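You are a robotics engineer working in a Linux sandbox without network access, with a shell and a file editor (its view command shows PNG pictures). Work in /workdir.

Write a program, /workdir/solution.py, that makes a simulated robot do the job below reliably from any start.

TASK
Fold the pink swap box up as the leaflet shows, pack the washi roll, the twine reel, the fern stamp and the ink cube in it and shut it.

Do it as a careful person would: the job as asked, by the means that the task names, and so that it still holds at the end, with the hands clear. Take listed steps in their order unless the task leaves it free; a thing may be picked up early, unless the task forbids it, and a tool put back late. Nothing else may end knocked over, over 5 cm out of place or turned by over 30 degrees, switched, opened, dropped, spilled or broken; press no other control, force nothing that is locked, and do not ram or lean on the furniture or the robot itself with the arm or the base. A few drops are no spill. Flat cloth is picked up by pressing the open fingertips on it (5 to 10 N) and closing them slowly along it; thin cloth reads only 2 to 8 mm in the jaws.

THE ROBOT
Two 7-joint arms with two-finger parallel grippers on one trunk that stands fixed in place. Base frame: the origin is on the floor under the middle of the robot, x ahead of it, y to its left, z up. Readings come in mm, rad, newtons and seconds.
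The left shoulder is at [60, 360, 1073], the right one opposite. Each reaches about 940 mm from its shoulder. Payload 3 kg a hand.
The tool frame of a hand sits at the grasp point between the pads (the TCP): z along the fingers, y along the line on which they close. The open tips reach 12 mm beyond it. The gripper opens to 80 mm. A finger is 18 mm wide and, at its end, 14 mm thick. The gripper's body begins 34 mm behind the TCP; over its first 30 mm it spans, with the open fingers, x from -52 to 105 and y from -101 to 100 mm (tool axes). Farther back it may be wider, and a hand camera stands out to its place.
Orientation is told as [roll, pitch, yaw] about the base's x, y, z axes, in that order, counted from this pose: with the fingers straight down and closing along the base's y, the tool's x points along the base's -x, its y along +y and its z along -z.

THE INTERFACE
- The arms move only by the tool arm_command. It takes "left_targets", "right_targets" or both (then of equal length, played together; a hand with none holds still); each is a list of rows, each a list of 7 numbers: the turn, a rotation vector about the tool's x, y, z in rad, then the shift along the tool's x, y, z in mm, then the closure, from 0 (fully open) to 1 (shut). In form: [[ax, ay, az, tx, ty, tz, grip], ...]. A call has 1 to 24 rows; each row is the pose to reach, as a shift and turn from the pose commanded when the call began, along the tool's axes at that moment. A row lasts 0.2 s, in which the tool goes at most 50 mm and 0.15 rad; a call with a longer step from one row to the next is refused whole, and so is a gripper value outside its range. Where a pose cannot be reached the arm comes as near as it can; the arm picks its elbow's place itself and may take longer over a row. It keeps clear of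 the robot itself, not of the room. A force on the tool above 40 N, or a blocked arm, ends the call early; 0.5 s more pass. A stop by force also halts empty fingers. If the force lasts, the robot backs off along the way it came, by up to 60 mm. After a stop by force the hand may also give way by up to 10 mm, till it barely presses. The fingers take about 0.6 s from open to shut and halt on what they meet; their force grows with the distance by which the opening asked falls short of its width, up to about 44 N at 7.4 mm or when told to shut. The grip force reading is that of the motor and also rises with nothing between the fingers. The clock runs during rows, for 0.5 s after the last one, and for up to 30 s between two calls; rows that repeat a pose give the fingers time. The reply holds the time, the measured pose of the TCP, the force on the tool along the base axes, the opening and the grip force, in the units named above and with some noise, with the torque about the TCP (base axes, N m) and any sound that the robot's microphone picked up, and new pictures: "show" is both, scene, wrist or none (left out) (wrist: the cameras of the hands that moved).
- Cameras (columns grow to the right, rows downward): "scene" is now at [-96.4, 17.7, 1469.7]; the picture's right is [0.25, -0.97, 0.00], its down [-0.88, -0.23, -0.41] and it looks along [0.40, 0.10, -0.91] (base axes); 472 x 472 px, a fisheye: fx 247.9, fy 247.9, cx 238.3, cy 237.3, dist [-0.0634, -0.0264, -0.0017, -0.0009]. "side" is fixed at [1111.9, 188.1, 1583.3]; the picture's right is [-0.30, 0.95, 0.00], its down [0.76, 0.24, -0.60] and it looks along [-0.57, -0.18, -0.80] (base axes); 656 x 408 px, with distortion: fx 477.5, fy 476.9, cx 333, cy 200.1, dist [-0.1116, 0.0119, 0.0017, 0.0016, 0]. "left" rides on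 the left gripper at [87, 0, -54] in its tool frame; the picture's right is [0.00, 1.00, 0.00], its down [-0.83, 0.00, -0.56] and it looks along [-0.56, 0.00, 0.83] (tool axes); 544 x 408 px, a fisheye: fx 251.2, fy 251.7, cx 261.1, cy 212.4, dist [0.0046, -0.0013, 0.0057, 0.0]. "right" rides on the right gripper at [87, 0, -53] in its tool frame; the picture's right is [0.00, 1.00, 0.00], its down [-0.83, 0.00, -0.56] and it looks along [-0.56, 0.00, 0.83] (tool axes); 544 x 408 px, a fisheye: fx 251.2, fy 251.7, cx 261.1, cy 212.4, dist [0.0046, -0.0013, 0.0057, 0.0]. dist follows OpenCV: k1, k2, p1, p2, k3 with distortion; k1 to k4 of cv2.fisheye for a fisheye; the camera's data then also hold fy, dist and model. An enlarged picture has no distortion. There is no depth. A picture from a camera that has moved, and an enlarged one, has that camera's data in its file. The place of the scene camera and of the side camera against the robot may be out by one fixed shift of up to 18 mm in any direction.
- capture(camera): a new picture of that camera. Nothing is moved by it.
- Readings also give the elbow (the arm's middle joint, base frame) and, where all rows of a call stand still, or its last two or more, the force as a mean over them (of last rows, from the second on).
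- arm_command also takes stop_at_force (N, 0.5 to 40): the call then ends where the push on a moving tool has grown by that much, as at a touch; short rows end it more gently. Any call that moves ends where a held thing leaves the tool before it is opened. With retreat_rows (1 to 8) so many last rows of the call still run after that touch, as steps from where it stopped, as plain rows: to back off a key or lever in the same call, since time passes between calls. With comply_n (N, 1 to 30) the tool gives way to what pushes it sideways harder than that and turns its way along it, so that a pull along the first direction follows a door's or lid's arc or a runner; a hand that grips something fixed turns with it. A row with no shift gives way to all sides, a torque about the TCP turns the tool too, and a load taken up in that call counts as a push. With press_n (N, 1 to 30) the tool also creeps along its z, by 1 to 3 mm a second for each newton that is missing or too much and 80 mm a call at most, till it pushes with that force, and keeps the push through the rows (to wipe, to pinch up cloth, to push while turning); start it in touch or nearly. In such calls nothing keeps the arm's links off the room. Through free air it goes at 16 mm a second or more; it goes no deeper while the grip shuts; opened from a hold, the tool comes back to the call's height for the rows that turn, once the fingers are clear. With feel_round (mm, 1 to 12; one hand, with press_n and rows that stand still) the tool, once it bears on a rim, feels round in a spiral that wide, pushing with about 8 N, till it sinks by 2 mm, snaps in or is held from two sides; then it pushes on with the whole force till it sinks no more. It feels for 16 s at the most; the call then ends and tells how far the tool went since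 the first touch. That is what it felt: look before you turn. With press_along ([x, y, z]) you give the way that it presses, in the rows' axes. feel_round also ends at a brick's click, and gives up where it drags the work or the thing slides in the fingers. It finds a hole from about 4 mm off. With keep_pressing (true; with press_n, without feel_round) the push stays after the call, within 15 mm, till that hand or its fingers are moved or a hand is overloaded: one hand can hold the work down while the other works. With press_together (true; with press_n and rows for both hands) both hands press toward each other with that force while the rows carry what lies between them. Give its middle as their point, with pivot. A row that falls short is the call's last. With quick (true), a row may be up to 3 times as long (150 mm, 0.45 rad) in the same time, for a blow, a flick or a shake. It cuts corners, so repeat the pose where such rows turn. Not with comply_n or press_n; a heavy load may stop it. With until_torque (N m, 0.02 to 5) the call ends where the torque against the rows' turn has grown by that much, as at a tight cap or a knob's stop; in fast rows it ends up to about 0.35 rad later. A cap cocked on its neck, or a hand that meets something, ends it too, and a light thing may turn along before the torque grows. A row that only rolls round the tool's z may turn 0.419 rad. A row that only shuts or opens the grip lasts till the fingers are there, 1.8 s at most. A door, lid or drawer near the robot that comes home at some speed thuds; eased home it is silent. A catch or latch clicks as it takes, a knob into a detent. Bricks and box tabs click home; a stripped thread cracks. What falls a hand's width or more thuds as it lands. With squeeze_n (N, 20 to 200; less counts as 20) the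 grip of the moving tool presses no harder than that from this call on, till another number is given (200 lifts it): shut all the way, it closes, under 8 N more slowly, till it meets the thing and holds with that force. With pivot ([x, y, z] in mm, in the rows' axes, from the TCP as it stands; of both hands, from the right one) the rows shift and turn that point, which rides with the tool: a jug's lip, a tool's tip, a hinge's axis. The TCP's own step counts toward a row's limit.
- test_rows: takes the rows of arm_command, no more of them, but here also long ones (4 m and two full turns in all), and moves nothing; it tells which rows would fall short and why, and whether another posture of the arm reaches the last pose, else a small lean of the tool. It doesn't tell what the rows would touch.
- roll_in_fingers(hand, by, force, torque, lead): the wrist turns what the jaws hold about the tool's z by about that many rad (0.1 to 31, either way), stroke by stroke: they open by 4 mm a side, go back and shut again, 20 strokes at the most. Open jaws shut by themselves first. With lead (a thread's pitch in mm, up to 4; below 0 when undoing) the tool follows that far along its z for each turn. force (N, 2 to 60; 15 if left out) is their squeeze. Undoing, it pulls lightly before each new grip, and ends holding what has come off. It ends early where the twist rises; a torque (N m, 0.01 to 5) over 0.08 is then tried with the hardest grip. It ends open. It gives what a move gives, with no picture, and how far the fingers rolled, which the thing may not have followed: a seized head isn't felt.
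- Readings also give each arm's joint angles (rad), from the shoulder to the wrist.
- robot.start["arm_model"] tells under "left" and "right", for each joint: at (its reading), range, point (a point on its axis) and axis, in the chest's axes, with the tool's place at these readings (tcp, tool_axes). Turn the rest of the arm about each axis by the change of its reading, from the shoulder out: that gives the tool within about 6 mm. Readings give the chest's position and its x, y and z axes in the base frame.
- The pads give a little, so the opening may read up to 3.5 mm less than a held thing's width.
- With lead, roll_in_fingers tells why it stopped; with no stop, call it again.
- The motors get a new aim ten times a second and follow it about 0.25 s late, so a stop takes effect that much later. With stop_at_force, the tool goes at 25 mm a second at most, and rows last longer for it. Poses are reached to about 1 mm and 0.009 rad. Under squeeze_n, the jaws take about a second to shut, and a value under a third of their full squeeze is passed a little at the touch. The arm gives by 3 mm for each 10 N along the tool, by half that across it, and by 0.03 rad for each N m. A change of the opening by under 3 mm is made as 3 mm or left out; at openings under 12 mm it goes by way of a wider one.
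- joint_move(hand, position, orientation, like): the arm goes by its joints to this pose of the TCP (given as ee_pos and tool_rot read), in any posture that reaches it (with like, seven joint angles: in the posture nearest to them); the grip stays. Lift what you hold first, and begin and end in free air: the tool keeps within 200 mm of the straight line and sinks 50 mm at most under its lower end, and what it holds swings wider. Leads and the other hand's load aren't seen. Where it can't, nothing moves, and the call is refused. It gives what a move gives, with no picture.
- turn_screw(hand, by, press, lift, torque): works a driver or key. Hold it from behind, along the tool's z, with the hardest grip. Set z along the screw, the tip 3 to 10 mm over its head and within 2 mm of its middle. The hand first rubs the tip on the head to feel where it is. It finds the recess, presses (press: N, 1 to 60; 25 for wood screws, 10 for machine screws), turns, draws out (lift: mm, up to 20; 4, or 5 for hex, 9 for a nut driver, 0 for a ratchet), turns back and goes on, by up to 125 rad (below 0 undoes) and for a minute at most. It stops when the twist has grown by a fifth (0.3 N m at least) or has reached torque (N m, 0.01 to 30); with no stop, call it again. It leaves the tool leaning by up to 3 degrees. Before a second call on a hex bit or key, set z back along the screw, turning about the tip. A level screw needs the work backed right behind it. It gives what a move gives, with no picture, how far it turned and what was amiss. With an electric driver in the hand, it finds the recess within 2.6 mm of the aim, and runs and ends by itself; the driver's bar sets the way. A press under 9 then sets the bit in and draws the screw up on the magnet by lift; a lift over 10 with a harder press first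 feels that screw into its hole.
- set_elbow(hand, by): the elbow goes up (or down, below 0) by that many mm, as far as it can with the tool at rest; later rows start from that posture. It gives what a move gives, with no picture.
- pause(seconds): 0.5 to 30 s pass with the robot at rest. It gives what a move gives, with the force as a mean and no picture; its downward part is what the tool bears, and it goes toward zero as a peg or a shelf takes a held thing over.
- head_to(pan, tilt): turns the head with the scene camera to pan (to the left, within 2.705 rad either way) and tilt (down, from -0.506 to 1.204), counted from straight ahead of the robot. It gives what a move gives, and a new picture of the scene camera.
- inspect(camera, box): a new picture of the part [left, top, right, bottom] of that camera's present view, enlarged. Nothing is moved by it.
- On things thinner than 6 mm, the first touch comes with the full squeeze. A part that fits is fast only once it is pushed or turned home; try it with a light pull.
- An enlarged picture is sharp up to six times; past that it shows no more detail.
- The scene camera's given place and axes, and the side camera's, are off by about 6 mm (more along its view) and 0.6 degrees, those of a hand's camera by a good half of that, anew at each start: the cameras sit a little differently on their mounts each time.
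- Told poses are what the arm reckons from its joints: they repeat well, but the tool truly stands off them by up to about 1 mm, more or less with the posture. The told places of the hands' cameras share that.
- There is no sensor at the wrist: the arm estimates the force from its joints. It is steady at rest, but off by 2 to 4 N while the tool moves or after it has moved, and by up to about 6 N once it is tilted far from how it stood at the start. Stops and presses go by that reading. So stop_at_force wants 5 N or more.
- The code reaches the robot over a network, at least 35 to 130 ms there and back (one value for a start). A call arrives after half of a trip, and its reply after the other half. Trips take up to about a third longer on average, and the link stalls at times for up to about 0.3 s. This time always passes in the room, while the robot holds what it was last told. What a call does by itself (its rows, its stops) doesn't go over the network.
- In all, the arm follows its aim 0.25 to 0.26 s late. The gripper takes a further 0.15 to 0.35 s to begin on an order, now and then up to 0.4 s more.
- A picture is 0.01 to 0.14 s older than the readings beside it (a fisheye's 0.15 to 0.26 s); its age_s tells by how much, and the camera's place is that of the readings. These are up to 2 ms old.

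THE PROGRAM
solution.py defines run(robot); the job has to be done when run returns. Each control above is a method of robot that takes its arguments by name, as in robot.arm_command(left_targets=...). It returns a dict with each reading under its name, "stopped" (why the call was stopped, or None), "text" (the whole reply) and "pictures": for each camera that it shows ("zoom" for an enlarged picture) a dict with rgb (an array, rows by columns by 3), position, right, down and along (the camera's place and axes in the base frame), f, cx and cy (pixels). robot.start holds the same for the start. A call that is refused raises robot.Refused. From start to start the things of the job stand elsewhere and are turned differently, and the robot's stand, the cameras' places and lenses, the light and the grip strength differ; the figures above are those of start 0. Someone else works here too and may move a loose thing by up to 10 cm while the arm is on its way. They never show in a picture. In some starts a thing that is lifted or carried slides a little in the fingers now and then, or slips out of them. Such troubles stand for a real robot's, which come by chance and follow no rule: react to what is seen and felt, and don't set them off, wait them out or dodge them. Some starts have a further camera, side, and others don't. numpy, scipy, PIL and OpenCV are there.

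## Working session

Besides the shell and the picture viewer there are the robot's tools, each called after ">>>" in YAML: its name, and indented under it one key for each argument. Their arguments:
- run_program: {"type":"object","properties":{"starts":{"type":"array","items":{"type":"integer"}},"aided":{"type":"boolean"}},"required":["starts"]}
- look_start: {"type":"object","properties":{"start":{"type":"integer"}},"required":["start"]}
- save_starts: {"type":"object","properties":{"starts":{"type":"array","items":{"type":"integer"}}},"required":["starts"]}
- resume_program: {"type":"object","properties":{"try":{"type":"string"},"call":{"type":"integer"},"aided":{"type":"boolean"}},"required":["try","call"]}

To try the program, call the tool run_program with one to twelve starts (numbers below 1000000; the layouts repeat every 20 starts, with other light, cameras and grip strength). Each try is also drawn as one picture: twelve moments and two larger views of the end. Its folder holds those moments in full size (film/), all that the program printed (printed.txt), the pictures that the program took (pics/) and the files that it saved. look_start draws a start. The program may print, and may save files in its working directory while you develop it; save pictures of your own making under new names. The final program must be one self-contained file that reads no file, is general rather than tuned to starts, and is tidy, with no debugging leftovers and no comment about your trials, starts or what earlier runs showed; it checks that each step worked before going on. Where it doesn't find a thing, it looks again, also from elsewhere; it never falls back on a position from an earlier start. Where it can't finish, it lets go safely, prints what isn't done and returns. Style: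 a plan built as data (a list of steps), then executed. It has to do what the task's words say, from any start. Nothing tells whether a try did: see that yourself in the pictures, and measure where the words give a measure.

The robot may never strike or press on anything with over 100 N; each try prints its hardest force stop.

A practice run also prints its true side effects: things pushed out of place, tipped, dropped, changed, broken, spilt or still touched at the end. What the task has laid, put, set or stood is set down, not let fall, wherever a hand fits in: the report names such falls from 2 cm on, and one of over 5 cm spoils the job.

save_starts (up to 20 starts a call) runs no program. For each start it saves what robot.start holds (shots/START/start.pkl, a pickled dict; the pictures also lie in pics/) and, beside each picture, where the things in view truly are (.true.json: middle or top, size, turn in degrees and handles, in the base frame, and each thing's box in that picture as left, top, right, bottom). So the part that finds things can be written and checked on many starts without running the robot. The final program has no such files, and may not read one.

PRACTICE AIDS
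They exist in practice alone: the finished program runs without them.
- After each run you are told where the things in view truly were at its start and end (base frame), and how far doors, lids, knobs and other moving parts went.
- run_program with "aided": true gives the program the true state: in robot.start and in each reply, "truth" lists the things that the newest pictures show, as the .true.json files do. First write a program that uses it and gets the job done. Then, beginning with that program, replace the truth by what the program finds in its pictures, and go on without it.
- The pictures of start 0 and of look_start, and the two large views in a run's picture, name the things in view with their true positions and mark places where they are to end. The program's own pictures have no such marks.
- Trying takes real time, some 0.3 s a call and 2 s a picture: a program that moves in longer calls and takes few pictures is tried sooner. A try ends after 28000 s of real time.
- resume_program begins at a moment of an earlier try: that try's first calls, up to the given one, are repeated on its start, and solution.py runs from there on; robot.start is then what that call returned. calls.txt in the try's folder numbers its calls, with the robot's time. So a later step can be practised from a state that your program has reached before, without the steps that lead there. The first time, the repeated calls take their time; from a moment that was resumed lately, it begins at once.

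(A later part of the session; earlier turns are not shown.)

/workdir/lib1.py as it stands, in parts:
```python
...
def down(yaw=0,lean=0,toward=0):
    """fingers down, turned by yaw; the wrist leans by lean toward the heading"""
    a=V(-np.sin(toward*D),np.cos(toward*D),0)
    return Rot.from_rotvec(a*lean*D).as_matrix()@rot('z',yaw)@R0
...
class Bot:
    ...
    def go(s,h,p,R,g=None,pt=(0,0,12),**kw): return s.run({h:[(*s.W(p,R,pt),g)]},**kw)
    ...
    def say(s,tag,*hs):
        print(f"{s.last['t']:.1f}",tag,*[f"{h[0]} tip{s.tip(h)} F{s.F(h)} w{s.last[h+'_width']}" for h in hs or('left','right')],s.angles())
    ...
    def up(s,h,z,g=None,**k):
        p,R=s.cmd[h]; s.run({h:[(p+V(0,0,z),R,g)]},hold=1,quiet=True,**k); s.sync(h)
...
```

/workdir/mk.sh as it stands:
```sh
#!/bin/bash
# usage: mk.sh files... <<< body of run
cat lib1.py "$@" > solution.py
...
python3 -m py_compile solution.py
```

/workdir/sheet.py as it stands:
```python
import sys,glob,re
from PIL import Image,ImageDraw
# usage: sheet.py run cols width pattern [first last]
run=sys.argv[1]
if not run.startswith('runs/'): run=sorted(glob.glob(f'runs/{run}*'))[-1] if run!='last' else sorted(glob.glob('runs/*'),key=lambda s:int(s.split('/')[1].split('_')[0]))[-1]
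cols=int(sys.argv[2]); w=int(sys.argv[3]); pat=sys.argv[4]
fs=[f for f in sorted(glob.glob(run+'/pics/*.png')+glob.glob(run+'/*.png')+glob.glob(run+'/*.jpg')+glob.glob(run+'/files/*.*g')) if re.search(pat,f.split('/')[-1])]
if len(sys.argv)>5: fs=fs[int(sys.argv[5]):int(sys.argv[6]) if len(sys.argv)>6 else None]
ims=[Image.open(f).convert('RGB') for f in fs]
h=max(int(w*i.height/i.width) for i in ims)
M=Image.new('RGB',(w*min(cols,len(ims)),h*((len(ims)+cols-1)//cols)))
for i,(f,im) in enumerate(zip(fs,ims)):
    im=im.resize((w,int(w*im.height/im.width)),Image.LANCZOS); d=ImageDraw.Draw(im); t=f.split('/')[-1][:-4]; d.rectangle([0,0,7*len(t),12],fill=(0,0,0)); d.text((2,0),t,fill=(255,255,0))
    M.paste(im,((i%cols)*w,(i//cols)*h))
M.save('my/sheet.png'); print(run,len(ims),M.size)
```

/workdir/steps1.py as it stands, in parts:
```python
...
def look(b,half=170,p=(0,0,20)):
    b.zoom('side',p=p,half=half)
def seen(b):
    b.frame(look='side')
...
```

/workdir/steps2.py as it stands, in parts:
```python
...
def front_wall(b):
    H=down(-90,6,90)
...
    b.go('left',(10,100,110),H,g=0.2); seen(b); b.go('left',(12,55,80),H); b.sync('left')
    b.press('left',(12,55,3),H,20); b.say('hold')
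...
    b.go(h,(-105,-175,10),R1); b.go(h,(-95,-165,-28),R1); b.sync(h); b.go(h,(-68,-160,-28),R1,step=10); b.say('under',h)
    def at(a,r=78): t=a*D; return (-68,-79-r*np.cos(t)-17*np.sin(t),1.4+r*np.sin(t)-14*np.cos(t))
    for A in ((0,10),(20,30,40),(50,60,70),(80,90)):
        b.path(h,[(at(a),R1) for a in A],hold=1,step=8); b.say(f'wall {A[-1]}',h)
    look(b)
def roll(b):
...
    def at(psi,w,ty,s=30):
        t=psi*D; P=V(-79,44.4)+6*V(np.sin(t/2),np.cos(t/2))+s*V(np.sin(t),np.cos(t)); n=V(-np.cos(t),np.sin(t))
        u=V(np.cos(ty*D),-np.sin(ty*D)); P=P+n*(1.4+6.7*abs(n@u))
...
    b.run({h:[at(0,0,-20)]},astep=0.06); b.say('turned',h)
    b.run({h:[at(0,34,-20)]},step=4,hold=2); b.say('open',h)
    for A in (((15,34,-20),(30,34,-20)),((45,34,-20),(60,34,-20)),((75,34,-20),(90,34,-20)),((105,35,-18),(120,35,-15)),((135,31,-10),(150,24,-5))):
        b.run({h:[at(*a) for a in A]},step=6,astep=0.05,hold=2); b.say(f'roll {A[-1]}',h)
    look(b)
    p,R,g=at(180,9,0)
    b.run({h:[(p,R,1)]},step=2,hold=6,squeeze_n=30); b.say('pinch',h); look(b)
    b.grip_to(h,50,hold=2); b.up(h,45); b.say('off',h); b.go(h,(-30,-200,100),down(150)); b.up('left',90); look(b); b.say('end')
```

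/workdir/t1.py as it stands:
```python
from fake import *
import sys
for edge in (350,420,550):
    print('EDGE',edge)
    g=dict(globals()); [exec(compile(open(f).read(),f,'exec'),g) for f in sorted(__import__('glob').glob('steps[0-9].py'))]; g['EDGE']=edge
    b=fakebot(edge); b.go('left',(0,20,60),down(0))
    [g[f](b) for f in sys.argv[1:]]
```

```bash
cd /workdir; python3 - <<'E'
s=open('steps2.py').read()
s=s.replace("H=down(-90,6,90)","H=down(-90,10,90)").replace("(12,55,","(12,58,")
s=s.replace("b.say(f'roll {A[-1]}',h)\n","b.say(f'roll {A[-1]}',h)\n        if A[-1][0]==120: look(b); b.up('left',20); b.go('left',(12,90,70),down(-90,10,90)); b.go('left',(0,220,130),down(-90)); b.say('free',h)\n")
s=s.replace("; b.up('left',90); look(b); b.say('end')","; look(b); b.say('end')")
open('steps2.py','w').write(s)
E
python3 t1.py front_ears front_wall roll | grep -v ear | tail -8; ./mk.sh steps1.py steps2.py <<'E'
seen(b); front_wall(b); roll(b)
E
```

```text
EDGE 550
   roll:21 right gap (45, 'j6', 'body') err 0 lim (0.68, 'right', 6) low (91, 'right', 'body')
   roll:24 right gap (53, 'j6', 'body') err 0 lim (0.84, 'right', 6) low (84, 'right', 'body')
   roll:24 right gap (40, 'j6', 'body') err 0 lim (0.85, 'right', 6) low (72, 'right', 'body')
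   roll:24 right gap (39, 'j6', 'body') err 0 lim (0.84, 'right', 6) low (58, 'right', 'body')
   roll:24 right gap (37, 'lbox', 'body') err 0 lim (0.85, 'right', 6) low (53, 'right', 'body')
   roll:25 left gap (35, 'lbox', 'body') err 0 lim (0.87, 'left', 4) low (61, 'left', 'cam')
   roll:25 left gap (43, 'lbox', 'body') err 0 lim (0.84, 'left', 4) low (84, 'left', 'cam')
```

>>> resume_program:
  try: "runs/023_start0"
  call: 106
  aided: true

```text
start 0: the program ran to its end; ended at 220 s after 30 calls; force stops 1, the hardest at 43 N; side effects: swap box left front ear is still touched; picture: runs/024_start0/film.png
truly, at the start (base frame, mm): pink swap box middle [646.0, 144.0, 761.0], turned -1.0 degrees; washi roll middle [679.0, -223.0, 774.0], turned -100.0 degrees; pink swap box inside top [646.0, 146.0, 763.0], turned -1.0 degrees; twine reel middle [665.0, -301.0, 779.0], turned -100.0 degrees; fern stamp middle [601.0, -209.0, 775.0], turned -96.0 degrees; ink cube middle [587.0, -287.0, 774.0], turned -105.0 degrees; pink swap box back wall middle [647.0, 245.0, 761.0], turned to -0.0 degrees (shut 90.0, open 0.0); box leaflet middle [855.0, 217.0, 883.0], turned -89.0 degrees; pink swap box right side middle [742.0, 143.0, 761.0], turned to 0.0 degrees (shut 90.0, open 0.0); pink swap box left side middle [551.0, 145.0, 761.0], turned to 0.0 degrees (shut 90.0, open 0.0); pink swap box right back ear middle [743.0, 243.0, 761.0], turned to 0.0 degrees (shut 90.0, open 0.0); pink swap box left back ear middle [552.0, 245.0, 761.0], turned to 0.0 degrees (shut 90.0, open 0.0); pink swap box front wall middle [645.0, 43.0, 761.0], turned to -0.0 degrees (shut 90.0, open 0.0); pink swap box lid middle [648.0, 340.0, 761.0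], turned to 0.0 degrees (shut 90.0, open 0.0); pink swap box wall top middle [645.0, 19.0, 761.0], turned to 0.0 degrees (shut 90.0, open 0.0); pink swap box right lid wing middle [734.0, 342.0, 761.0], turned to 0.0 degrees (shut 90.0, open 0.0)
truly, at the end (base frame, mm): pink swap box middle [572.0, 165.0, 762.0], turned 13.0 degrees; washi roll middle [679.0, -223.0, 774.0], turned -100.0 degrees; pink swap box inside top [572.0, 167.0, 763.0], turned 13.0 degrees; twine reel middle [665.0, -301.0, 779.0], turned -100.0 degrees; fern stamp middle [601.0, -209.0, 775.0], turned -96.0 degrees; ink cube middle [587.0, -287.0, 774.0], turned -105.0 degrees; pink swap box left front ear middle [539.0, 83.0, 787.0], turned to 96.8 degrees (shut 90.0, open 0.0); pink swap box left side middle [497.0, 148.0, 783.0], turned to 81.5 degrees (shut 90.0, open 0.0); pink swap box front wall middle [594.0, 72.0, 775.0], turned to 40.0 degrees (shut 90.0, open 0.0); pink swap box wall top middle [598.0, 53.0, 792.0], turned to 1.3 degrees (shut 90.0, open 0.0); pink swap box inner wall middle [602.0, 36.0, 808.0], turned to 1.4 degrees (shut 90.0, open 0.0); pink swap box right front ear middle [644.0, 103.0, 791.0], turned to 88.5 degrees (shut 90.0, open 0.0); pink swap box left back ear middle [501.0, 234.0, 786.0], turned to 71.9 degrees (shut 90.0, open 0.0); pink swap box lid middle [529.0, 356.0, 762.0], turned to -0.0 degrees (shut 90.0, open 0.0); pink swap box right lid wing middle [612.0, 378.0, 762.0], turned to 0.0 degrees (shut 90.0, open 0.0); pink swap box right side middle [652.0, 183.0, 782.0], turned to 70.2 degrees (shut 90.0, open 0.0)
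truly, parts that move: pink swap box back wall turns from 90 (shut) to 0 (open) degrees: -0 at the start, -0.9 to 7.1 on the way, -0 at the end; pink swap box right side turns from 90 (shut) to 0 (open) degrees: 0 at the start, 0 to 74.7 on the way, 70.2 at the end; pink swap box left side turns from 90 (shut) to 0 (open) degrees: 0 at the start, 0 to 82.5 on the way, 81.5 at the end; pink swap box right back ear turns from 90 (shut) to 0 (open) degrees: 0 at the start, 0 to 156.1 on the way, 69.7 at the end; pink swap box left back ear turns from 90 (shut) to 0 (open) degrees: 0 at the start, 0 to 160.5 on the way, 71.9 at the end; pink swap box front wall turns from 90 (shut) to 0 (open) degrees: -0 at the start, -0 to 80.1 on the way, 40 at the end; pink swap box lid turns from 90 (shut) to 0 (open) degrees: 0 at the start, -0.1 to 0.1 on the way, -0 at the end; pink swap box wall top turns from 90 (shut) to 0 (open) degrees: 0 at the start, 0 to 4.2 on the way, 1.3 at the end
ar=90.7 Lfrontear=88.4 Lside=68.2 Rbackear=90.4 Rside=63.9 walltop=4.2 | box [558.0, 171.0, 770.0] 2.0 tilt 6
201.0 wall 90 r tip[-68.6 -96.8  79.6] F[-2.3 -4.2 -1.7] w0.0 backwall=7.1 frontwall=76.6 innerwall=2.9 Lbackear=90.9 Lfrontear=88.4 Lside=68.2 Rbackear=91.1 Rside=63.9 walltop=4.2 | box [558.0, 171.0, 771.0] 2.0 tilt 7
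203.8 turned r tip[-38.8 -94.   78.3] F[-5.3 -3.5 -1.5] w0.0 backwall=4.0 frontwall=80.1 innerwall=1.0 Lbackear=60.5 Lfrontear=88.5 Lside=70.4 Rbackear=89.0 Rside=71.4 walltop=2.0 | box [578.0, 163.0, 767.0] 11.0 tilt 4
205.8 open r tip[ -38.  -109.1   72.4] F[-0.9 -0.6 -0.6] w33.8 backwall=2.3 frontwall=40.4 innerwall=1.4 Lbackear=57.7 Lfrontear=88.5 Lside=71.2 Rbackear=88.4 Rside=71.7 walltop=1.3 | box [578.0, 163.0, 765.0] 11.0 tilt 2
207.6 roll (30, 34, -20) r tip[-38.2 -90.1  71.2] F[-0.4 -1.6  0.3] w33.8 backwall=2.2 frontwall=40.4 innerwall=1.4 Lbackear=57.6 Lfrontear=88.4 Lside=71.3 Rbackear=88.3 Rside=71.7 walltop=1.3 | box [578.0, 163.0, 765.0] 11.0 tilt 2
209.3 roll (60, 34, -20) r tip[-37.9 -73.8  58.7] F[-0.2 -2.2  0.7] w33.8 backwall=1.8 frontwall=40.4 innerwall=1.4 Lbackear=57.0 Lfrontear=89.4 Lside=71.4 Rbackear=87.9 Rside=71.7 walltop=1.3 | box [578.0, 163.0, 764.0] 11.0 tilt 2
   OFF right 6.9
211.1 roll (90, 34, -20) r tip[-36.9 -68.6  50.8] F[ 0.7 -7.3 13.7] w33.8 frontwall=40.3 innerwall=1.4 Lbackear=60.1 Lfrontear=102.0 Lside=73.8 Rbackear=85.1 Rside=72.0 walltop=1.3 | box [578.0, 163.0, 761.0] 11.0 tilt 0
   OFF right 14.7
212.8 roll (120, 35, -15) r tip[-35.4 -67.   45.9] F[ 1.3 -5.5 25.6] w33.5 frontwall=40.3 innerwall=1.4 Lbackear=59.5 Lfrontear=103.7 Lside=75.3 Rbackear=85.1 Rside=72.0 walltop=1.3 | box [578.0, 163.0, 761.0] 11.0 tilt 0
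217.1 free r tip[-35.2 -66.9  45.6] F[-1.2 -5.  26.4] w33.5 frontwall=40.3 innerwall=1.4 Lbackear=71.8 Lfrontear=103.6 Lside=75.4 Rfrontear=88.7 walltop=1.3 | box [578.0, 163.0, 762.0] 12.0 tilt 0
   OFF right 21.9
218.8 roll (150, 24, -5) r tip[-31.4 -68.4  43. ] F[ 3.2 -4.1 38.2] w24.1 frontwall=40.2 innerwall=1.4 Lbackear=71.8 Lfrontear=106.3 Lside=82.5 Rfrontear=88.6 walltop=1.3 | box [578.0, 164.0, 762.0] 11.0 tilt 0
219.8 ABORT stopped in row 2 (right hand): the force on the tool passed its limit at 43 N (the readings are from l tip[  1.2 219.8 130.5] F[ 0.2  0.1 -1.2] w63.7 r tip[-30.9 -67.1  45.8] F[-0.3  0.7  5.1] w27.4 frontwall=40.1 innerwall=1.4 Lbackear=71.9 Lfrontear=97.9 Lside=81.0 Rfrontear=88.6 Rside=70.2 walltop=1.3 | box [575.0, 163.0, 762.0] 12.0 tilt 0
```

```bash
cd /workdir; python3 sheet.py last 3 660 'zoom' -6
```

```text
runs/024_start0 4 (1980, 828)
```

View /workdir/my/sheet.png

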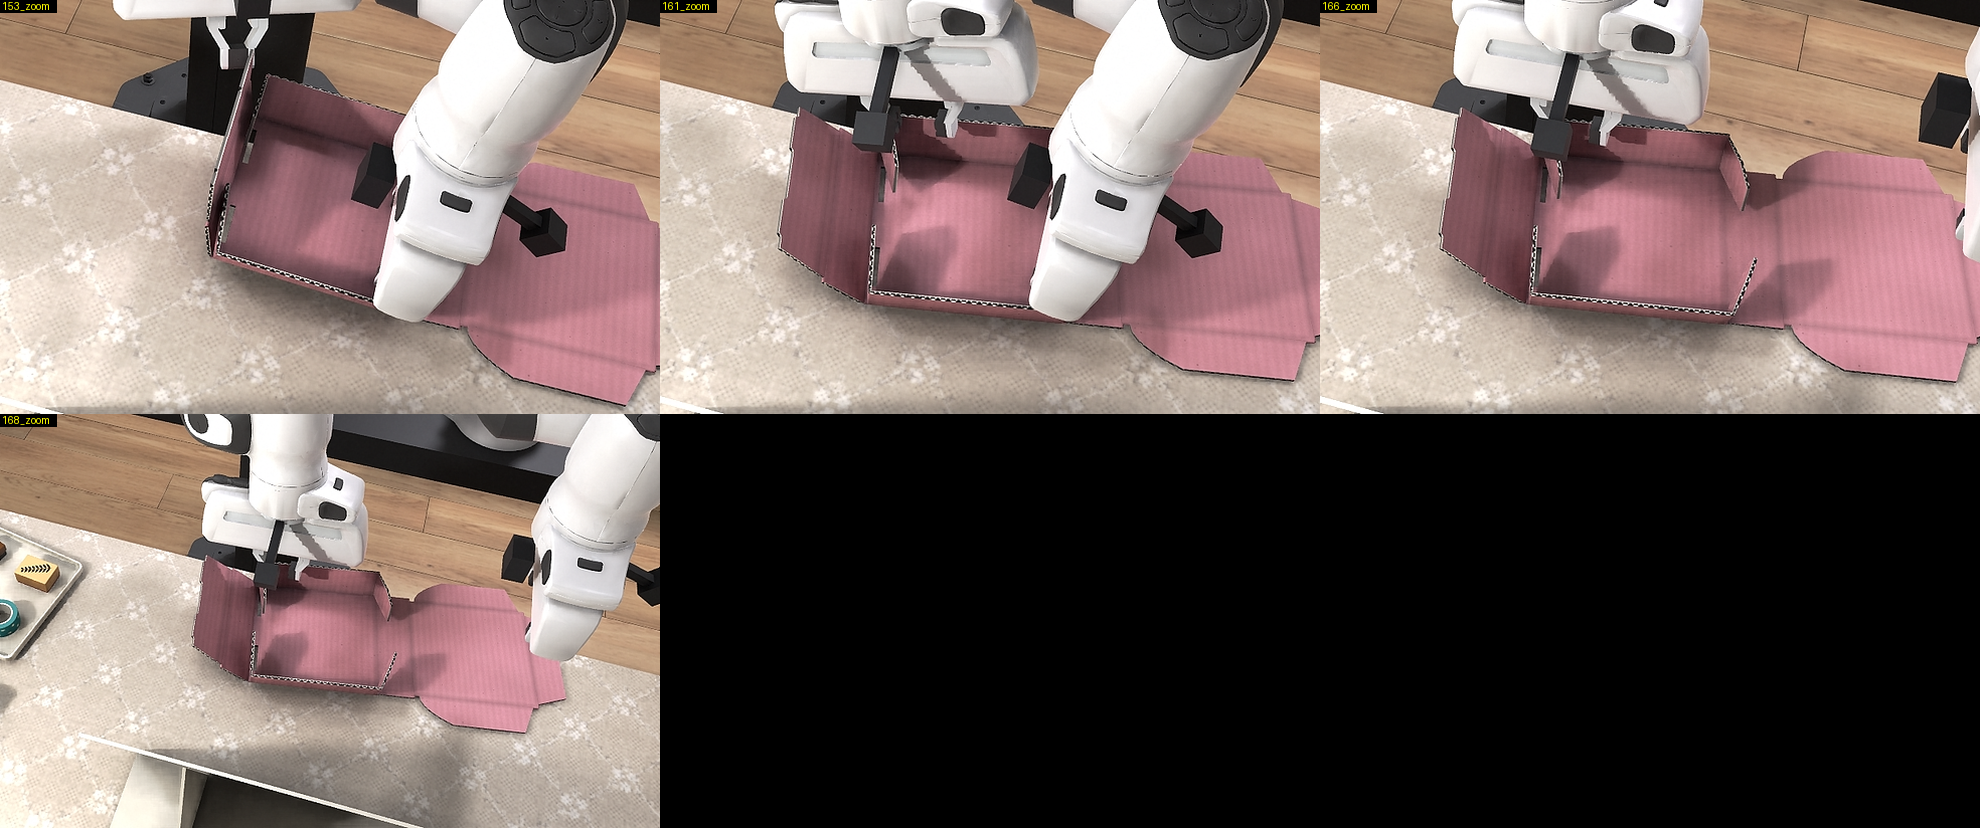

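```bash
cd /workdir; ls; cat lib1.py; cat mk.sh
```

```text
__pycache__
arm.py
fake.py
lay.py
lib0.py
lib1.py
mk.sh
my
pics
runs
sheet.py
shots
solution.py
start0
steps1.py
steps2.py
t1.py
viz.py
import numpy as np, cv2, time, json
from scipy.spatial.transform import Rotation as Rot
from PIL import Image
np.set_printoptions(precision=1,suppress=True,linewidth=200)
R0=np.diag([-1.,1.,-1.]); D=np.pi/180
def rpy(r,p,y): return Rot.from_euler('xyz',[r,p,y]).as_matrix()@R0
def rot(ax,deg): return Rot.from_euler(ax,deg,degrees=True).as_matrix()
def V(*a): return np.array(a,float)
def down(yaw=0,lean=0,toward=0):
    """fingers down, turned by yaw; the wrist leans by lean toward the heading"""
    a=V(-np.sin(toward*D),np.cos(toward*D),0)
    return Rot.from_rotvec(a*lean*D).as_matrix()@rot('z',yaw)@R0
def project(pic,P):
    P=np.atleast_2d(np.array(P,float))-np.array(pic['position'])
    x,y,z=P@np.array(pic['right']),P@np.array(pic['down']),P@np.array(pic['along'])
    f=pic['f']; fy=pic.get('fy',f); m=pic.get('model')
    if m=='fisheye':
        r=np.hypot(x,y)+1e-9; th=np.arctan2(r,z); k=pic['dist']
        d=th*(1+k[0]*th**2+k[1]*th**4+k[2]*th**6+k[3]*th**8)
        u,v=x/r*d,y/r*d
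    else:
        u,v=x/z,y/z
        if m is not None:
            k1,k2,p1,p2,k3=pic['dist']; r2=u*u+v*v; g=1+k1*r2+k2*r2**2+k3*r2**3
            u,v=u*g+2*p1*u*v+p2*(r2+2*u*u),v*g+p1*(r2+2*v*v)+2*p2*u*v
    return np.stack([f*u+pic['cx'],fy*v+pic['cy']],1)
LOG=[]
class SystemExit_(Exception): pass
class Bot:
    def __init__(s,robot):
        s.r=robot; s.last=robot.start; s.cmd={}; s.grip={}; s.pics=dict(robot.start.get('pictures') or {}); s.T={}; s.n=0
        s.o=V(0,0,0); s.B=np.eye(3)
        for h in('left','right'):
            s.sync(h); w=s.last[h+'_width']; s.grip[h]=1-w/80 if 1<w<79 else float(w<=1)
        s.note(s.last)
    def note(s,r):
        if 'left_joint angles' in r: LOG.append(dict(t=r['t'],L=list(r['left_joint angles']),R=list(r['right_joint angles']),short='out of reach' in r.get('text',''),lp=list(r['left_ee_pos']),rp=list(r['right_ee_pos']),lr=list(r['left_tool_rot']),rr=list(r['right_tool_rot'])))
        t=r.get('truth')
        if t:
            s.fresh={}
            for x in (t['things'] if isinstance(t,dict) else t): s.fresh[x['name'].replace('pink swap box','box').replace('box ','')]=x
            s.T.update(s.fresh)
        s.pics.update(r.get('pictures') or {})
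    def frame(s):
        t=s.T['box']; s.o=V(*t['centre'][:2],760); yaw=t['yaw']
        s.B=rot('z',yaw)
    def sync(s,h): s.cmd[h]=(np.array(s.last[h+'_ee_pos'],float),rpy(*s.last[h+'_tool_rot']))
    def W(s,p,R,pt=(0,0,12)):
        Rw=s.B@R; return s.o+s.B@V(*p)-Rw@V(*pt),Rw
    def tip(s,h,pt=(0,0,12)):
        return s.B.T@(V(*s.last[h+'_ee_pos'])+rpy(*s.last[h+'_tool_rot'])@V(*pt)-s.o)
    def F(s,h): return s.B.T@V(*s.last[h+'_contact_force'])
    def run(s,paths,step=40,astep=0.13,hold=0,quiet=False,**kw):
        """paths: hand -> list of (p,R[,g]) in world; all of equal length"""
        rows={h:[] for h in paths}; cur={h:(*s.cmd[h],s.grip[h]) for h in paths}
        for k in range(len(next(iter(paths.values())))):
            n=1;seg={}
            for h in paths:
                w=paths[h][k]; p0,Ra,g0=cur[h]; g=w[2] if len(w)>2 and w[2] is not None else g0
                rv=Rot.from_matrix(Ra.T@w[1]).as_rotvec(); seg[h]=(p0,Ra,g0,w[0]-p0,rv,g); cur[h]=(w[0],w[1],g)
                n=max(n,int(np.ceil(max(np.linalg.norm(w[0]-p0)/step,np.linalg.norm(rv)/astep)-1e-6)))
            for h,(p0,Ra,g0,dp,rv,g) in seg.items():
                rows[h]+=[(p0+dp*i/n,Ra@Rot.from_rotvec(rv*i/n).as_matrix(),g0+(g-g0)*i/n) for i in range(1,n+1)]
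        for h in rows: rows[h]+=[rows[h][-1]]*hold
        N=len(next(iter(rows.values())))
        for i in range(0,N,24):
            a={}
            for h in rows:
                pc,Rc=s.cmd[h]
                a[h+'_targets']=[[float(x) for x in (*Rot.from_matrix(Rc.T@Q).as_rotvec(),*(Rc.T@(q-pc)),min(1,max(0,g)))] for q,Q,g in rows[h][i:i+24]]
            s.last=s.r.arm_command(**a,**kw); s.note(s.last)
            for h in rows: s.cmd[h]=rows[h][i:i+24][-1][:2]; s.grip[h]=rows[h][i:i+24][-1][2]
            ex=[l for l in s.last['text'].split('\n') if not l.startswith(('t:','left_','right_','chest','head','left joints','right joints'))]
            ex=[l for l in ex if not l.startswith('stopped')]
            ex=[l for l in ex if not l.startswith('stops so far')]
            if ex: print('   >>',ex)
            if any('out of reach' in l for l in ex) or (s.last['stopped'] and 'passed its limit' in s.last['stopped']): s.say('ABORT '+str(s.last['stopped'])[:100]); s.zoom('side',half=260); raise SystemExit_()
            if s.last['stopped'] or 'press_n' in kw or 'comply_n' in kw:
                for h in rows: s.sync(h)
                if s.last['stopped']: (None if 'stop_at_force' in kw and 'as much as' in s.last['stopped'] else print('   STOP',s.last['stopped'][:150])); break
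        for h in rows:
            e=np.linalg.norm(V(*s.last[h+'_ee_pos'])-s.cmd[h][0])
            if e>4 and not quiet: print('   OFF',h,round(e,1))
        return s.last
    def go(s,h,p,R,g=None,pt=(0,0,12),**kw): return s.run({h:[(*s.W(p,R,pt),g)]},**kw)
    def path(s,h,L,pt=(0,0,12),**kw): return s.run({h:[(*s.W(w[0],w[1],pt),w[2] if len(w)>2 else None) for w in L]},**kw)
    def zoom(s,cam,p=(0,0,20),half=130,name=None):
        if cam in('left','right'):
            s.note(s.r.capture(camera=cam))
        pic=s.pics[cam]; P=s.o+s.B@V(*p)
        u,v=project(pic,P)[0]; half=half*pic['f']/np.linalg.norm(P-pic['position'])
        h,w=pic['rgb'].shape[:2]; half=min(half,h/2-1)
        u=min(max(u,half),w-half); v=min(max(v,half),h-half)
        r=s.r.inspect(camera=cam,box=[int(u-half),int(v-half),int(u+half),int(v+half)]); s.note(r)
        return r['pictures']['zoom']
    def angles(s):
        return ' '.join(f"{k.replace('right ','R').replace('left ','L').replace(' ','')}={v['now']:.1f}" for k,v in sorted(s.fresh.items()) if 'now' in v and abs(v['now'])>0.4)+(f" | box {s.fresh['box']['centre']} {s.fresh['box']['yaw']} tilt {s.fresh['box']['tilt']}" if 'box' in s.fresh else '')
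    def say(s,tag,*hs):
        print(f"{s.last['t']:.1f}",tag,*[f"{h[0]} tip{s.tip(h)} F{s.F(h)} w{s.last[h+'_width']}" for h in hs or('left','right')],s.angles())
    def along(s,h,d): return [float(x) for x in s.cmd[h][1].T@s.B@V(*d)]
    def hold(s,h,n=20):
        s.run({h:[s.cmd[h]]},hold=8,press_n=n,keep_pressing=True,press_along=s.along(h,(0,0,-1)))
    def frame(s,look=None):
        if look: s.note(s.r.capture(camera=look))
        M={'back wall':(0,79),'front wall':(0,-79),'left side':(-74,0.5),'right side':(74,0.5)}
        F=s.fresh if 'box' in s.fresh else s.T
        A=[(0,0)];Bp=[F['box']['centre'][:2]]
        for k,v in M.items():
            if k in F: A.append(v);Bp.append(F[k]['pivot'][:2])
        A=V(*A);Bp=V(*Bp); a=A-A.mean(0); c=Bp-Bp.mean(0)
        y0=F['box']['yaw']*D
        yaw=np.arctan2((a[:,0]*c[:,1]-a[:,1]*c[:,0]).sum(),(a*c).sum()) if len(A)>1 else y0
        yaw=np.clip(yaw,y0-.5*D,y0+.5*D)
        s.yaw=yaw/D; s.B=rot('z',s.yaw); s.o=V(*(Bp.mean(0)-s.B[:2,:2]@A.mean(0)),760)
    def press(s,h,p,R,n=20,g=None,pt=(0,0,12),keep=True):
        p=V(*p); s.go(h,p+V(0,0,6),R,g=g,pt=pt)
        s.go(h,p-V(0,0,5),R,pt=pt,step=2,stop_at_force=6)
        s.run({h:[s.cmd[h]]},hold=6,press_n=n,keep_pressing=keep,press_along=s.along(h,(0,0,-1)))
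    def up(s,h,z,g=None,**k):
        p,R=s.cmd[h]; s.run({h:[(p+V(0,0,z),R,g)]},hold=1,quiet=True,**k); s.sync(h)
    def grip_to(s,h,w,hold=0,**k): s.run({h:[(*s.cmd[h],1-w/80)]},hold=hold,**k)
    def drag(s,h,goal,yaw,at=(0,20)):
        s.go(h,(*at,80),down(0),g=0)
        s.press(h,(*at,3),down(0),8,keep=False)
        p,R=s.cmd[h]; Q=rot('z',yaw-s.yaw); q=V(*goal,760)+Q@(p-s.o)
        s.run({h:[(q,Q@R)]},step=12,astep=0.04,hold=2,press_n=8)
        s.up(h,20,step=10)
#!/bin/bash
# usage: mk.sh files... <<< body of run
cat lib1.py "$@" > solution.py
{ echo "def body(b):"; sed 's/^/    /'; echo "def run(robot):"; echo "    try: body(Bot(robot))"; echo "    except SystemExit_: pass"; echo "    json.dump(LOG,open('log.json','w'),default=float)"; } >> solution.py
python3 -m py_compile solution.py
```

```bash
cd /workdir; cat steps1.py; cat steps2.py; cat sheet.py; cat lay.py
```

```text
EDGE=500
def look(b,half=170,p=(0,0,20)):
    b.zoom('side',p=p,half=half)
def seen(b):
    b.frame(look='side')
def place(b,Y=170):
    seen(b); look(b,230); b.frame()
    for i in range(4):
        if np.hypot(*(b.o[:2]-(EDGE+50,Y)))<3 and abs(b.yaw)<1.6: break
        h='left'; b.go(h,(0,20,60),down(0),g=0); b.sync(h)
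        b.press(h,(0,20,3),down(0),10,keep=False); b.say('pressed',h)
        p,R=b.cmd[h]; Q=rot("z",-b.yaw*1.2); q=V(*(b.o+1.22*(V(EDGE+50,Y,760)-b.o)))+Q@(p-b.o)
        
        for f in (1,):
            Qf=rot("z",-b.yaw*1.2*f); b.run({h:[(p+(q-p)*f,Qf@R)]},step=6,astep=0.03); b.say('drag',h)
        print('miss',b.cmd[h][0]-q)
        b.up(h,20,step=10); b.frame(); print('box',b.o,b.yaw)
def side_arc(sx,Y,a,r=30,off=1.4):
    a=a*D; return (sx*(74+r*np.cos(a)+off*np.sin(a)),Y,1.4+r*np.sin(a)-off*np.cos(a))
def right_side(b):
    H=down(90,15,-90); Y=58; Wk=down(0,25,0); pt=(9,0,10)
    b.go('left',(140,Y+40,120),Wk,g=1,pt=pt)
    b.go('right',(-35,-120,120),H,g=0.05); b.sync('right')
    b.press('right',(-35,-46,5),H,10,keep=False); b.say('rocker')
    b.go('left',(130,Y,40),Wk,pt=pt); b.sync('left'); b.go('left',(130,Y,12),Wk,pt=pt)
    p,R=b.cmd['right']; e=V(EDGE,0,760)
    def rock(a): Q=rot('y',-a); return (e+Q@(p-e),Q@R)
    b.run({'right':[rock(10)]},astep=0.04,hold=2); b.say('tilt')
    b.go('left',(106,Y,12),Wk,pt=pt,step=10); b.say('under')
    b.run({'right':[rock(0)]},astep=0.03,hold=2); b.say('flat')
    b.hold('right',22); b.say('hold')
    for A in ((30,40,50,60),(70,80,90),(100,110,120,130)):
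        b.path('left',[(side_arc(1,Y,t),Wk) for t in A],pt=pt,hold=2); b.say(f'fold {A[-1]}')
    look(b)
    b.r.pause(seconds=8)
    b.path('left',[(side_arc(1,Y,t),Wk) for t in (110,90,70,50)]+[((125,Y,40),Wk),((125,Y+60,110),Wk)],pt=pt); b.say('off')
    b.up('right',80)
def left_side(b):
    Wk=down(180,30,180); pt=(9,0,10); Y=-56
    b.go('right',(-150,-170,110),down(150,15,180),g=1)
    H=down(-180,18,0)
    b.go('left',(40,120,120),down(-90),g=0.15); seen(b); b.go('left',(30,32,80),H); b.sync('left')
    b.press('left',(30,32,4),H,20); b.say('hold')
    b.go('right',(-145,Y-40,20),Wk,pt=pt); b.go('right',(-130,Y,-15),Wk,pt=pt); b.sync('right')
    b.go('right',(-113,Y,-15),Wk,pt=pt,step=10); b.say('under')
    for A in ((0,10),(20,30,40,50,60),(70,80,90),(100,110,120,134)):
        b.path('right',[(side_arc(-1,Y,t,r=np.interp(t,(0,40),(35,30))),Wk) for t in A],pt=pt,hold=2,step=6); b.say(f'fold {A[-1]}')
    look(b)
    b.r.pause(seconds=8)
    b.path('right',[(side_arc(-1,Y,t),Wk) for t in (110,90,70,50)]+[((-130,Y,30),Wk),((-150,Y-130,60),Wk),((-120,-190,120),down(110))],pt=pt); b.say('off')
    b.up('left',80)
def ear(b,h,sx,sy,R,top=150,w=40,z=6):
    hx,hy=80,75.5; g=1-w/80
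    def at(a):
        r=np.interp(a,(0,60,90,90.1,150),(43,39,43,30,32)); t=a*D
        c=V(hx-r*np.sin(t),hy+r*np.cos(t))+1.4*V(np.cos(t),np.sin(t))
        pad=c[0]-(13.3 if a>90 else 0)
        return (sx*(pad-w/2),sy*(c[1]+9),z)
    p=V(*at(0))+V(sx*14,0,0)
    b.go(h,p+V(0,0,60),R,g=g); b.sync(h); b.go(h,p,R,step=25)
    for A in ((0,15,30),(45,60),(75,90),(105,120,135,top)):
        b.path(h,[(at(a),R) for a in A],hold=1,step=8); b.say(f'ear {A[-1]}',h)
    b.r.pause(seconds=2)
    b.path(h,[(at(a),R) for a in (130,110,95,80)]); b.up(h,60); b.say('off',h)
def front_ears(b):
    H=down(-90)
    b.go('left',(0,100,90),H,g=0);b.sync('left'); seen(b); b.go('right',(0,-150,130),down(90),g=0.5)
    b.press('left',(0,95,3),H,20)
    ear(b,'right',1,-1,down(90))
    ear(b,'right',-1,-1,down(90))
    look(b); b.go('right',(0,-170,100),down(90)); b.up('left',80)
def back_ears(b):
    H=down(90)
    b.go('left',(0,190,130),down(-90),g=0.5); seen(b); b.go('right',(0,-102,90),H,g=0);b.sync('right')
    b.press('right',(0,-102,3),H,20)
    ear(b,'left',1,1,down(-90))
    ear(b,'left',-1,1,down(-90))
    look(b); b.go('left',(0,190,100),down(-90)); b.up('right',80)
def tilt(yaw,tx=0,ty=0):
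    """wrist leans by tx toward +x and by ty toward +y"""
    return rot('x',-ty)@rot('y',tx)@rot('z',yaw)@R0
def front_wall(b):
    H=down(-90,10,90)
    b.go('right',(-110,-230,110),down(170,15,205),g=1)
    b.go('left',(10,100,110),H,g=0.2); seen(b); b.go('left',(12,58,80),H); b.sync('left')
    b.press('left',(12,58,3),H,20); b.say('hold')
    R1=down(200,35,200); h='right'
    b.go(h,(-105,-175,10),R1); b.go(h,(-95,-165,-28),R1); b.sync(h); b.go(h,(-68,-160,-28),R1,step=10); b.say('under',h)
    def at(a,r=78): t=a*D; return (-68,-79-r*np.cos(t)-17*np.sin(t),1.4+r*np.sin(t)-14*np.cos(t))
    for A in ((0,10),(20,30,40),(50,60,70),(80,90)):
        b.path(h,[(at(a),R1) for a in A],hold=1,step=8); b.say(f'wall {A[-1]}',h)
    look(b)
def roll(b):
    h='right'; X=-38
    def at(psi,w,ty,s=30):
        t=psi*D; P=V(-79,44.4)+6*V(np.sin(t/2),np.cos(t/2))+s*V(np.sin(t),np.cos(t)); n=V(-np.cos(t),np.sin(t))
        u=V(np.cos(ty*D),-np.sin(ty*D)); P=P+n*(1.4+6.7*abs(n@u))
        return (*b.W((X,*P),tilt(180,-8,ty),(0,-w/2-6.7,12)),1-w/80)
    b.run({h:[at(0,0,-20)]},astep=0.06); b.say('turned',h)
    b.run({h:[at(0,34,-20)]},step=4,hold=2); b.say('open',h)
    for A in (((15,34,-20),(30,34,-20)),((45,34,-20),(60,34,-20)),((75,34,-20),(90,34,-20)),((105,35,-18),(120,35,-15)),((135,31,-10),(150,24,-5))):
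        b.run({h:[at(*a) for a in A]},step=6,astep=0.05,hold=2); b.say(f'roll {A[-1]}',h)
        if A[-1][0]==120: look(b); b.up('left',20); b.go('left',(12,90,70),down(-90,10,90)); b.go('left',(0,220,130),down(-90)); b.say('free',h)
    look(b)
    p,R,g=at(180,9,0)
    b.run({h:[(p,R,1)]},step=2,hold=6,squeeze_n=30); b.say('pinch',h); look(b)
    b.grip_to(h,50,hold=2); b.up(h,45); b.say('off',h); b.go(h,(-30,-200,100),down(150)); look(b); b.say('end')
import sys,glob,re
from PIL import Image,ImageDraw
# usage: sheet.py run cols width pattern [first last]
run=sys.argv[1]
if not run.startswith('runs/'): run=sorted(glob.glob(f'runs/{run}*'))[-1] if run!='last' else sorted(glob.glob('runs/*'),key=lambda s:int(s.split('/')[1].split('_')[0]))[-1]
cols=int(sys.argv[2]); w=int(sys.argv[3]); pat=sys.argv[4]
fs=[f for f in sorted(glob.glob(run+'/pics/*.png')+glob.glob(run+'/*.png')+glob.glob(run+'/*.jpg')+glob.glob(run+'/files/*.*g')) if re.search(pat,f.split('/')[-1])]
if len(sys.argv)>5: fs=fs[int(sys.argv[5]):int(sys.argv[6]) if len(sys.argv)>6 else None]
ims=[Image.open(f).convert('RGB') for f in fs]
h=max(int(w*i.height/i.width) for i in ims)
M=Image.new('RGB',(w*min(cols,len(ims)),h*((len(ims)+cols-1)//cols)))
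for i,(f,im) in enumerate(zip(fs,ims)):
    im=im.resize((w,int(w*im.height/im.width)),Image.LANCZOS); d=ImageDraw.Draw(im); t=f.split('/')[-1][:-4]; d.rectangle([0,0,7*len(t),12],fill=(0,0,0)); d.text((2,0),t,fill=(255,255,0))
    M.paste(im,((i%cols)*w,(i//cols)*h))
M.save('my/sheet.png'); print(run,len(ims),M.size)
import glob,json,numpy as np
def truth(k):
    T={}
    for f in sorted(glob.glob(f'/workdir/shots/{k}/**/*.true.json',recursive=True)):
        d=json.load(open(f))
        for x in (d['things'] if isinstance(d,dict) else d): T[x['name']]=x
    return T
if __name__=='__main__':
  for k in range(20):
    T=truth(k); b=T['pink swap box']; l=T.get('box leaflet',dict(centre=[0,0],yaw=0)); its=[T[n]['centre'] for n in('washi roll','twine reel','fern stamp','ink cube') if n in T]
    c=np.mean(its,0); y=T['washi roll']['yaw']*np.pi/180; e=85*(abs(np.cos(y))+abs(np.sin(y)))
    print(k,'edge~',round(l['centre'][0]-357),'box',b['centre'][:2],b['yaw'],'leaf',l['centre'][:2],l['yaw'],'tray',c[:2].round(),len(its),'ymax',round(c[1]+e),'xmin',round(c[0]-e),'yaw',T['washi roll']['yaw'])
```

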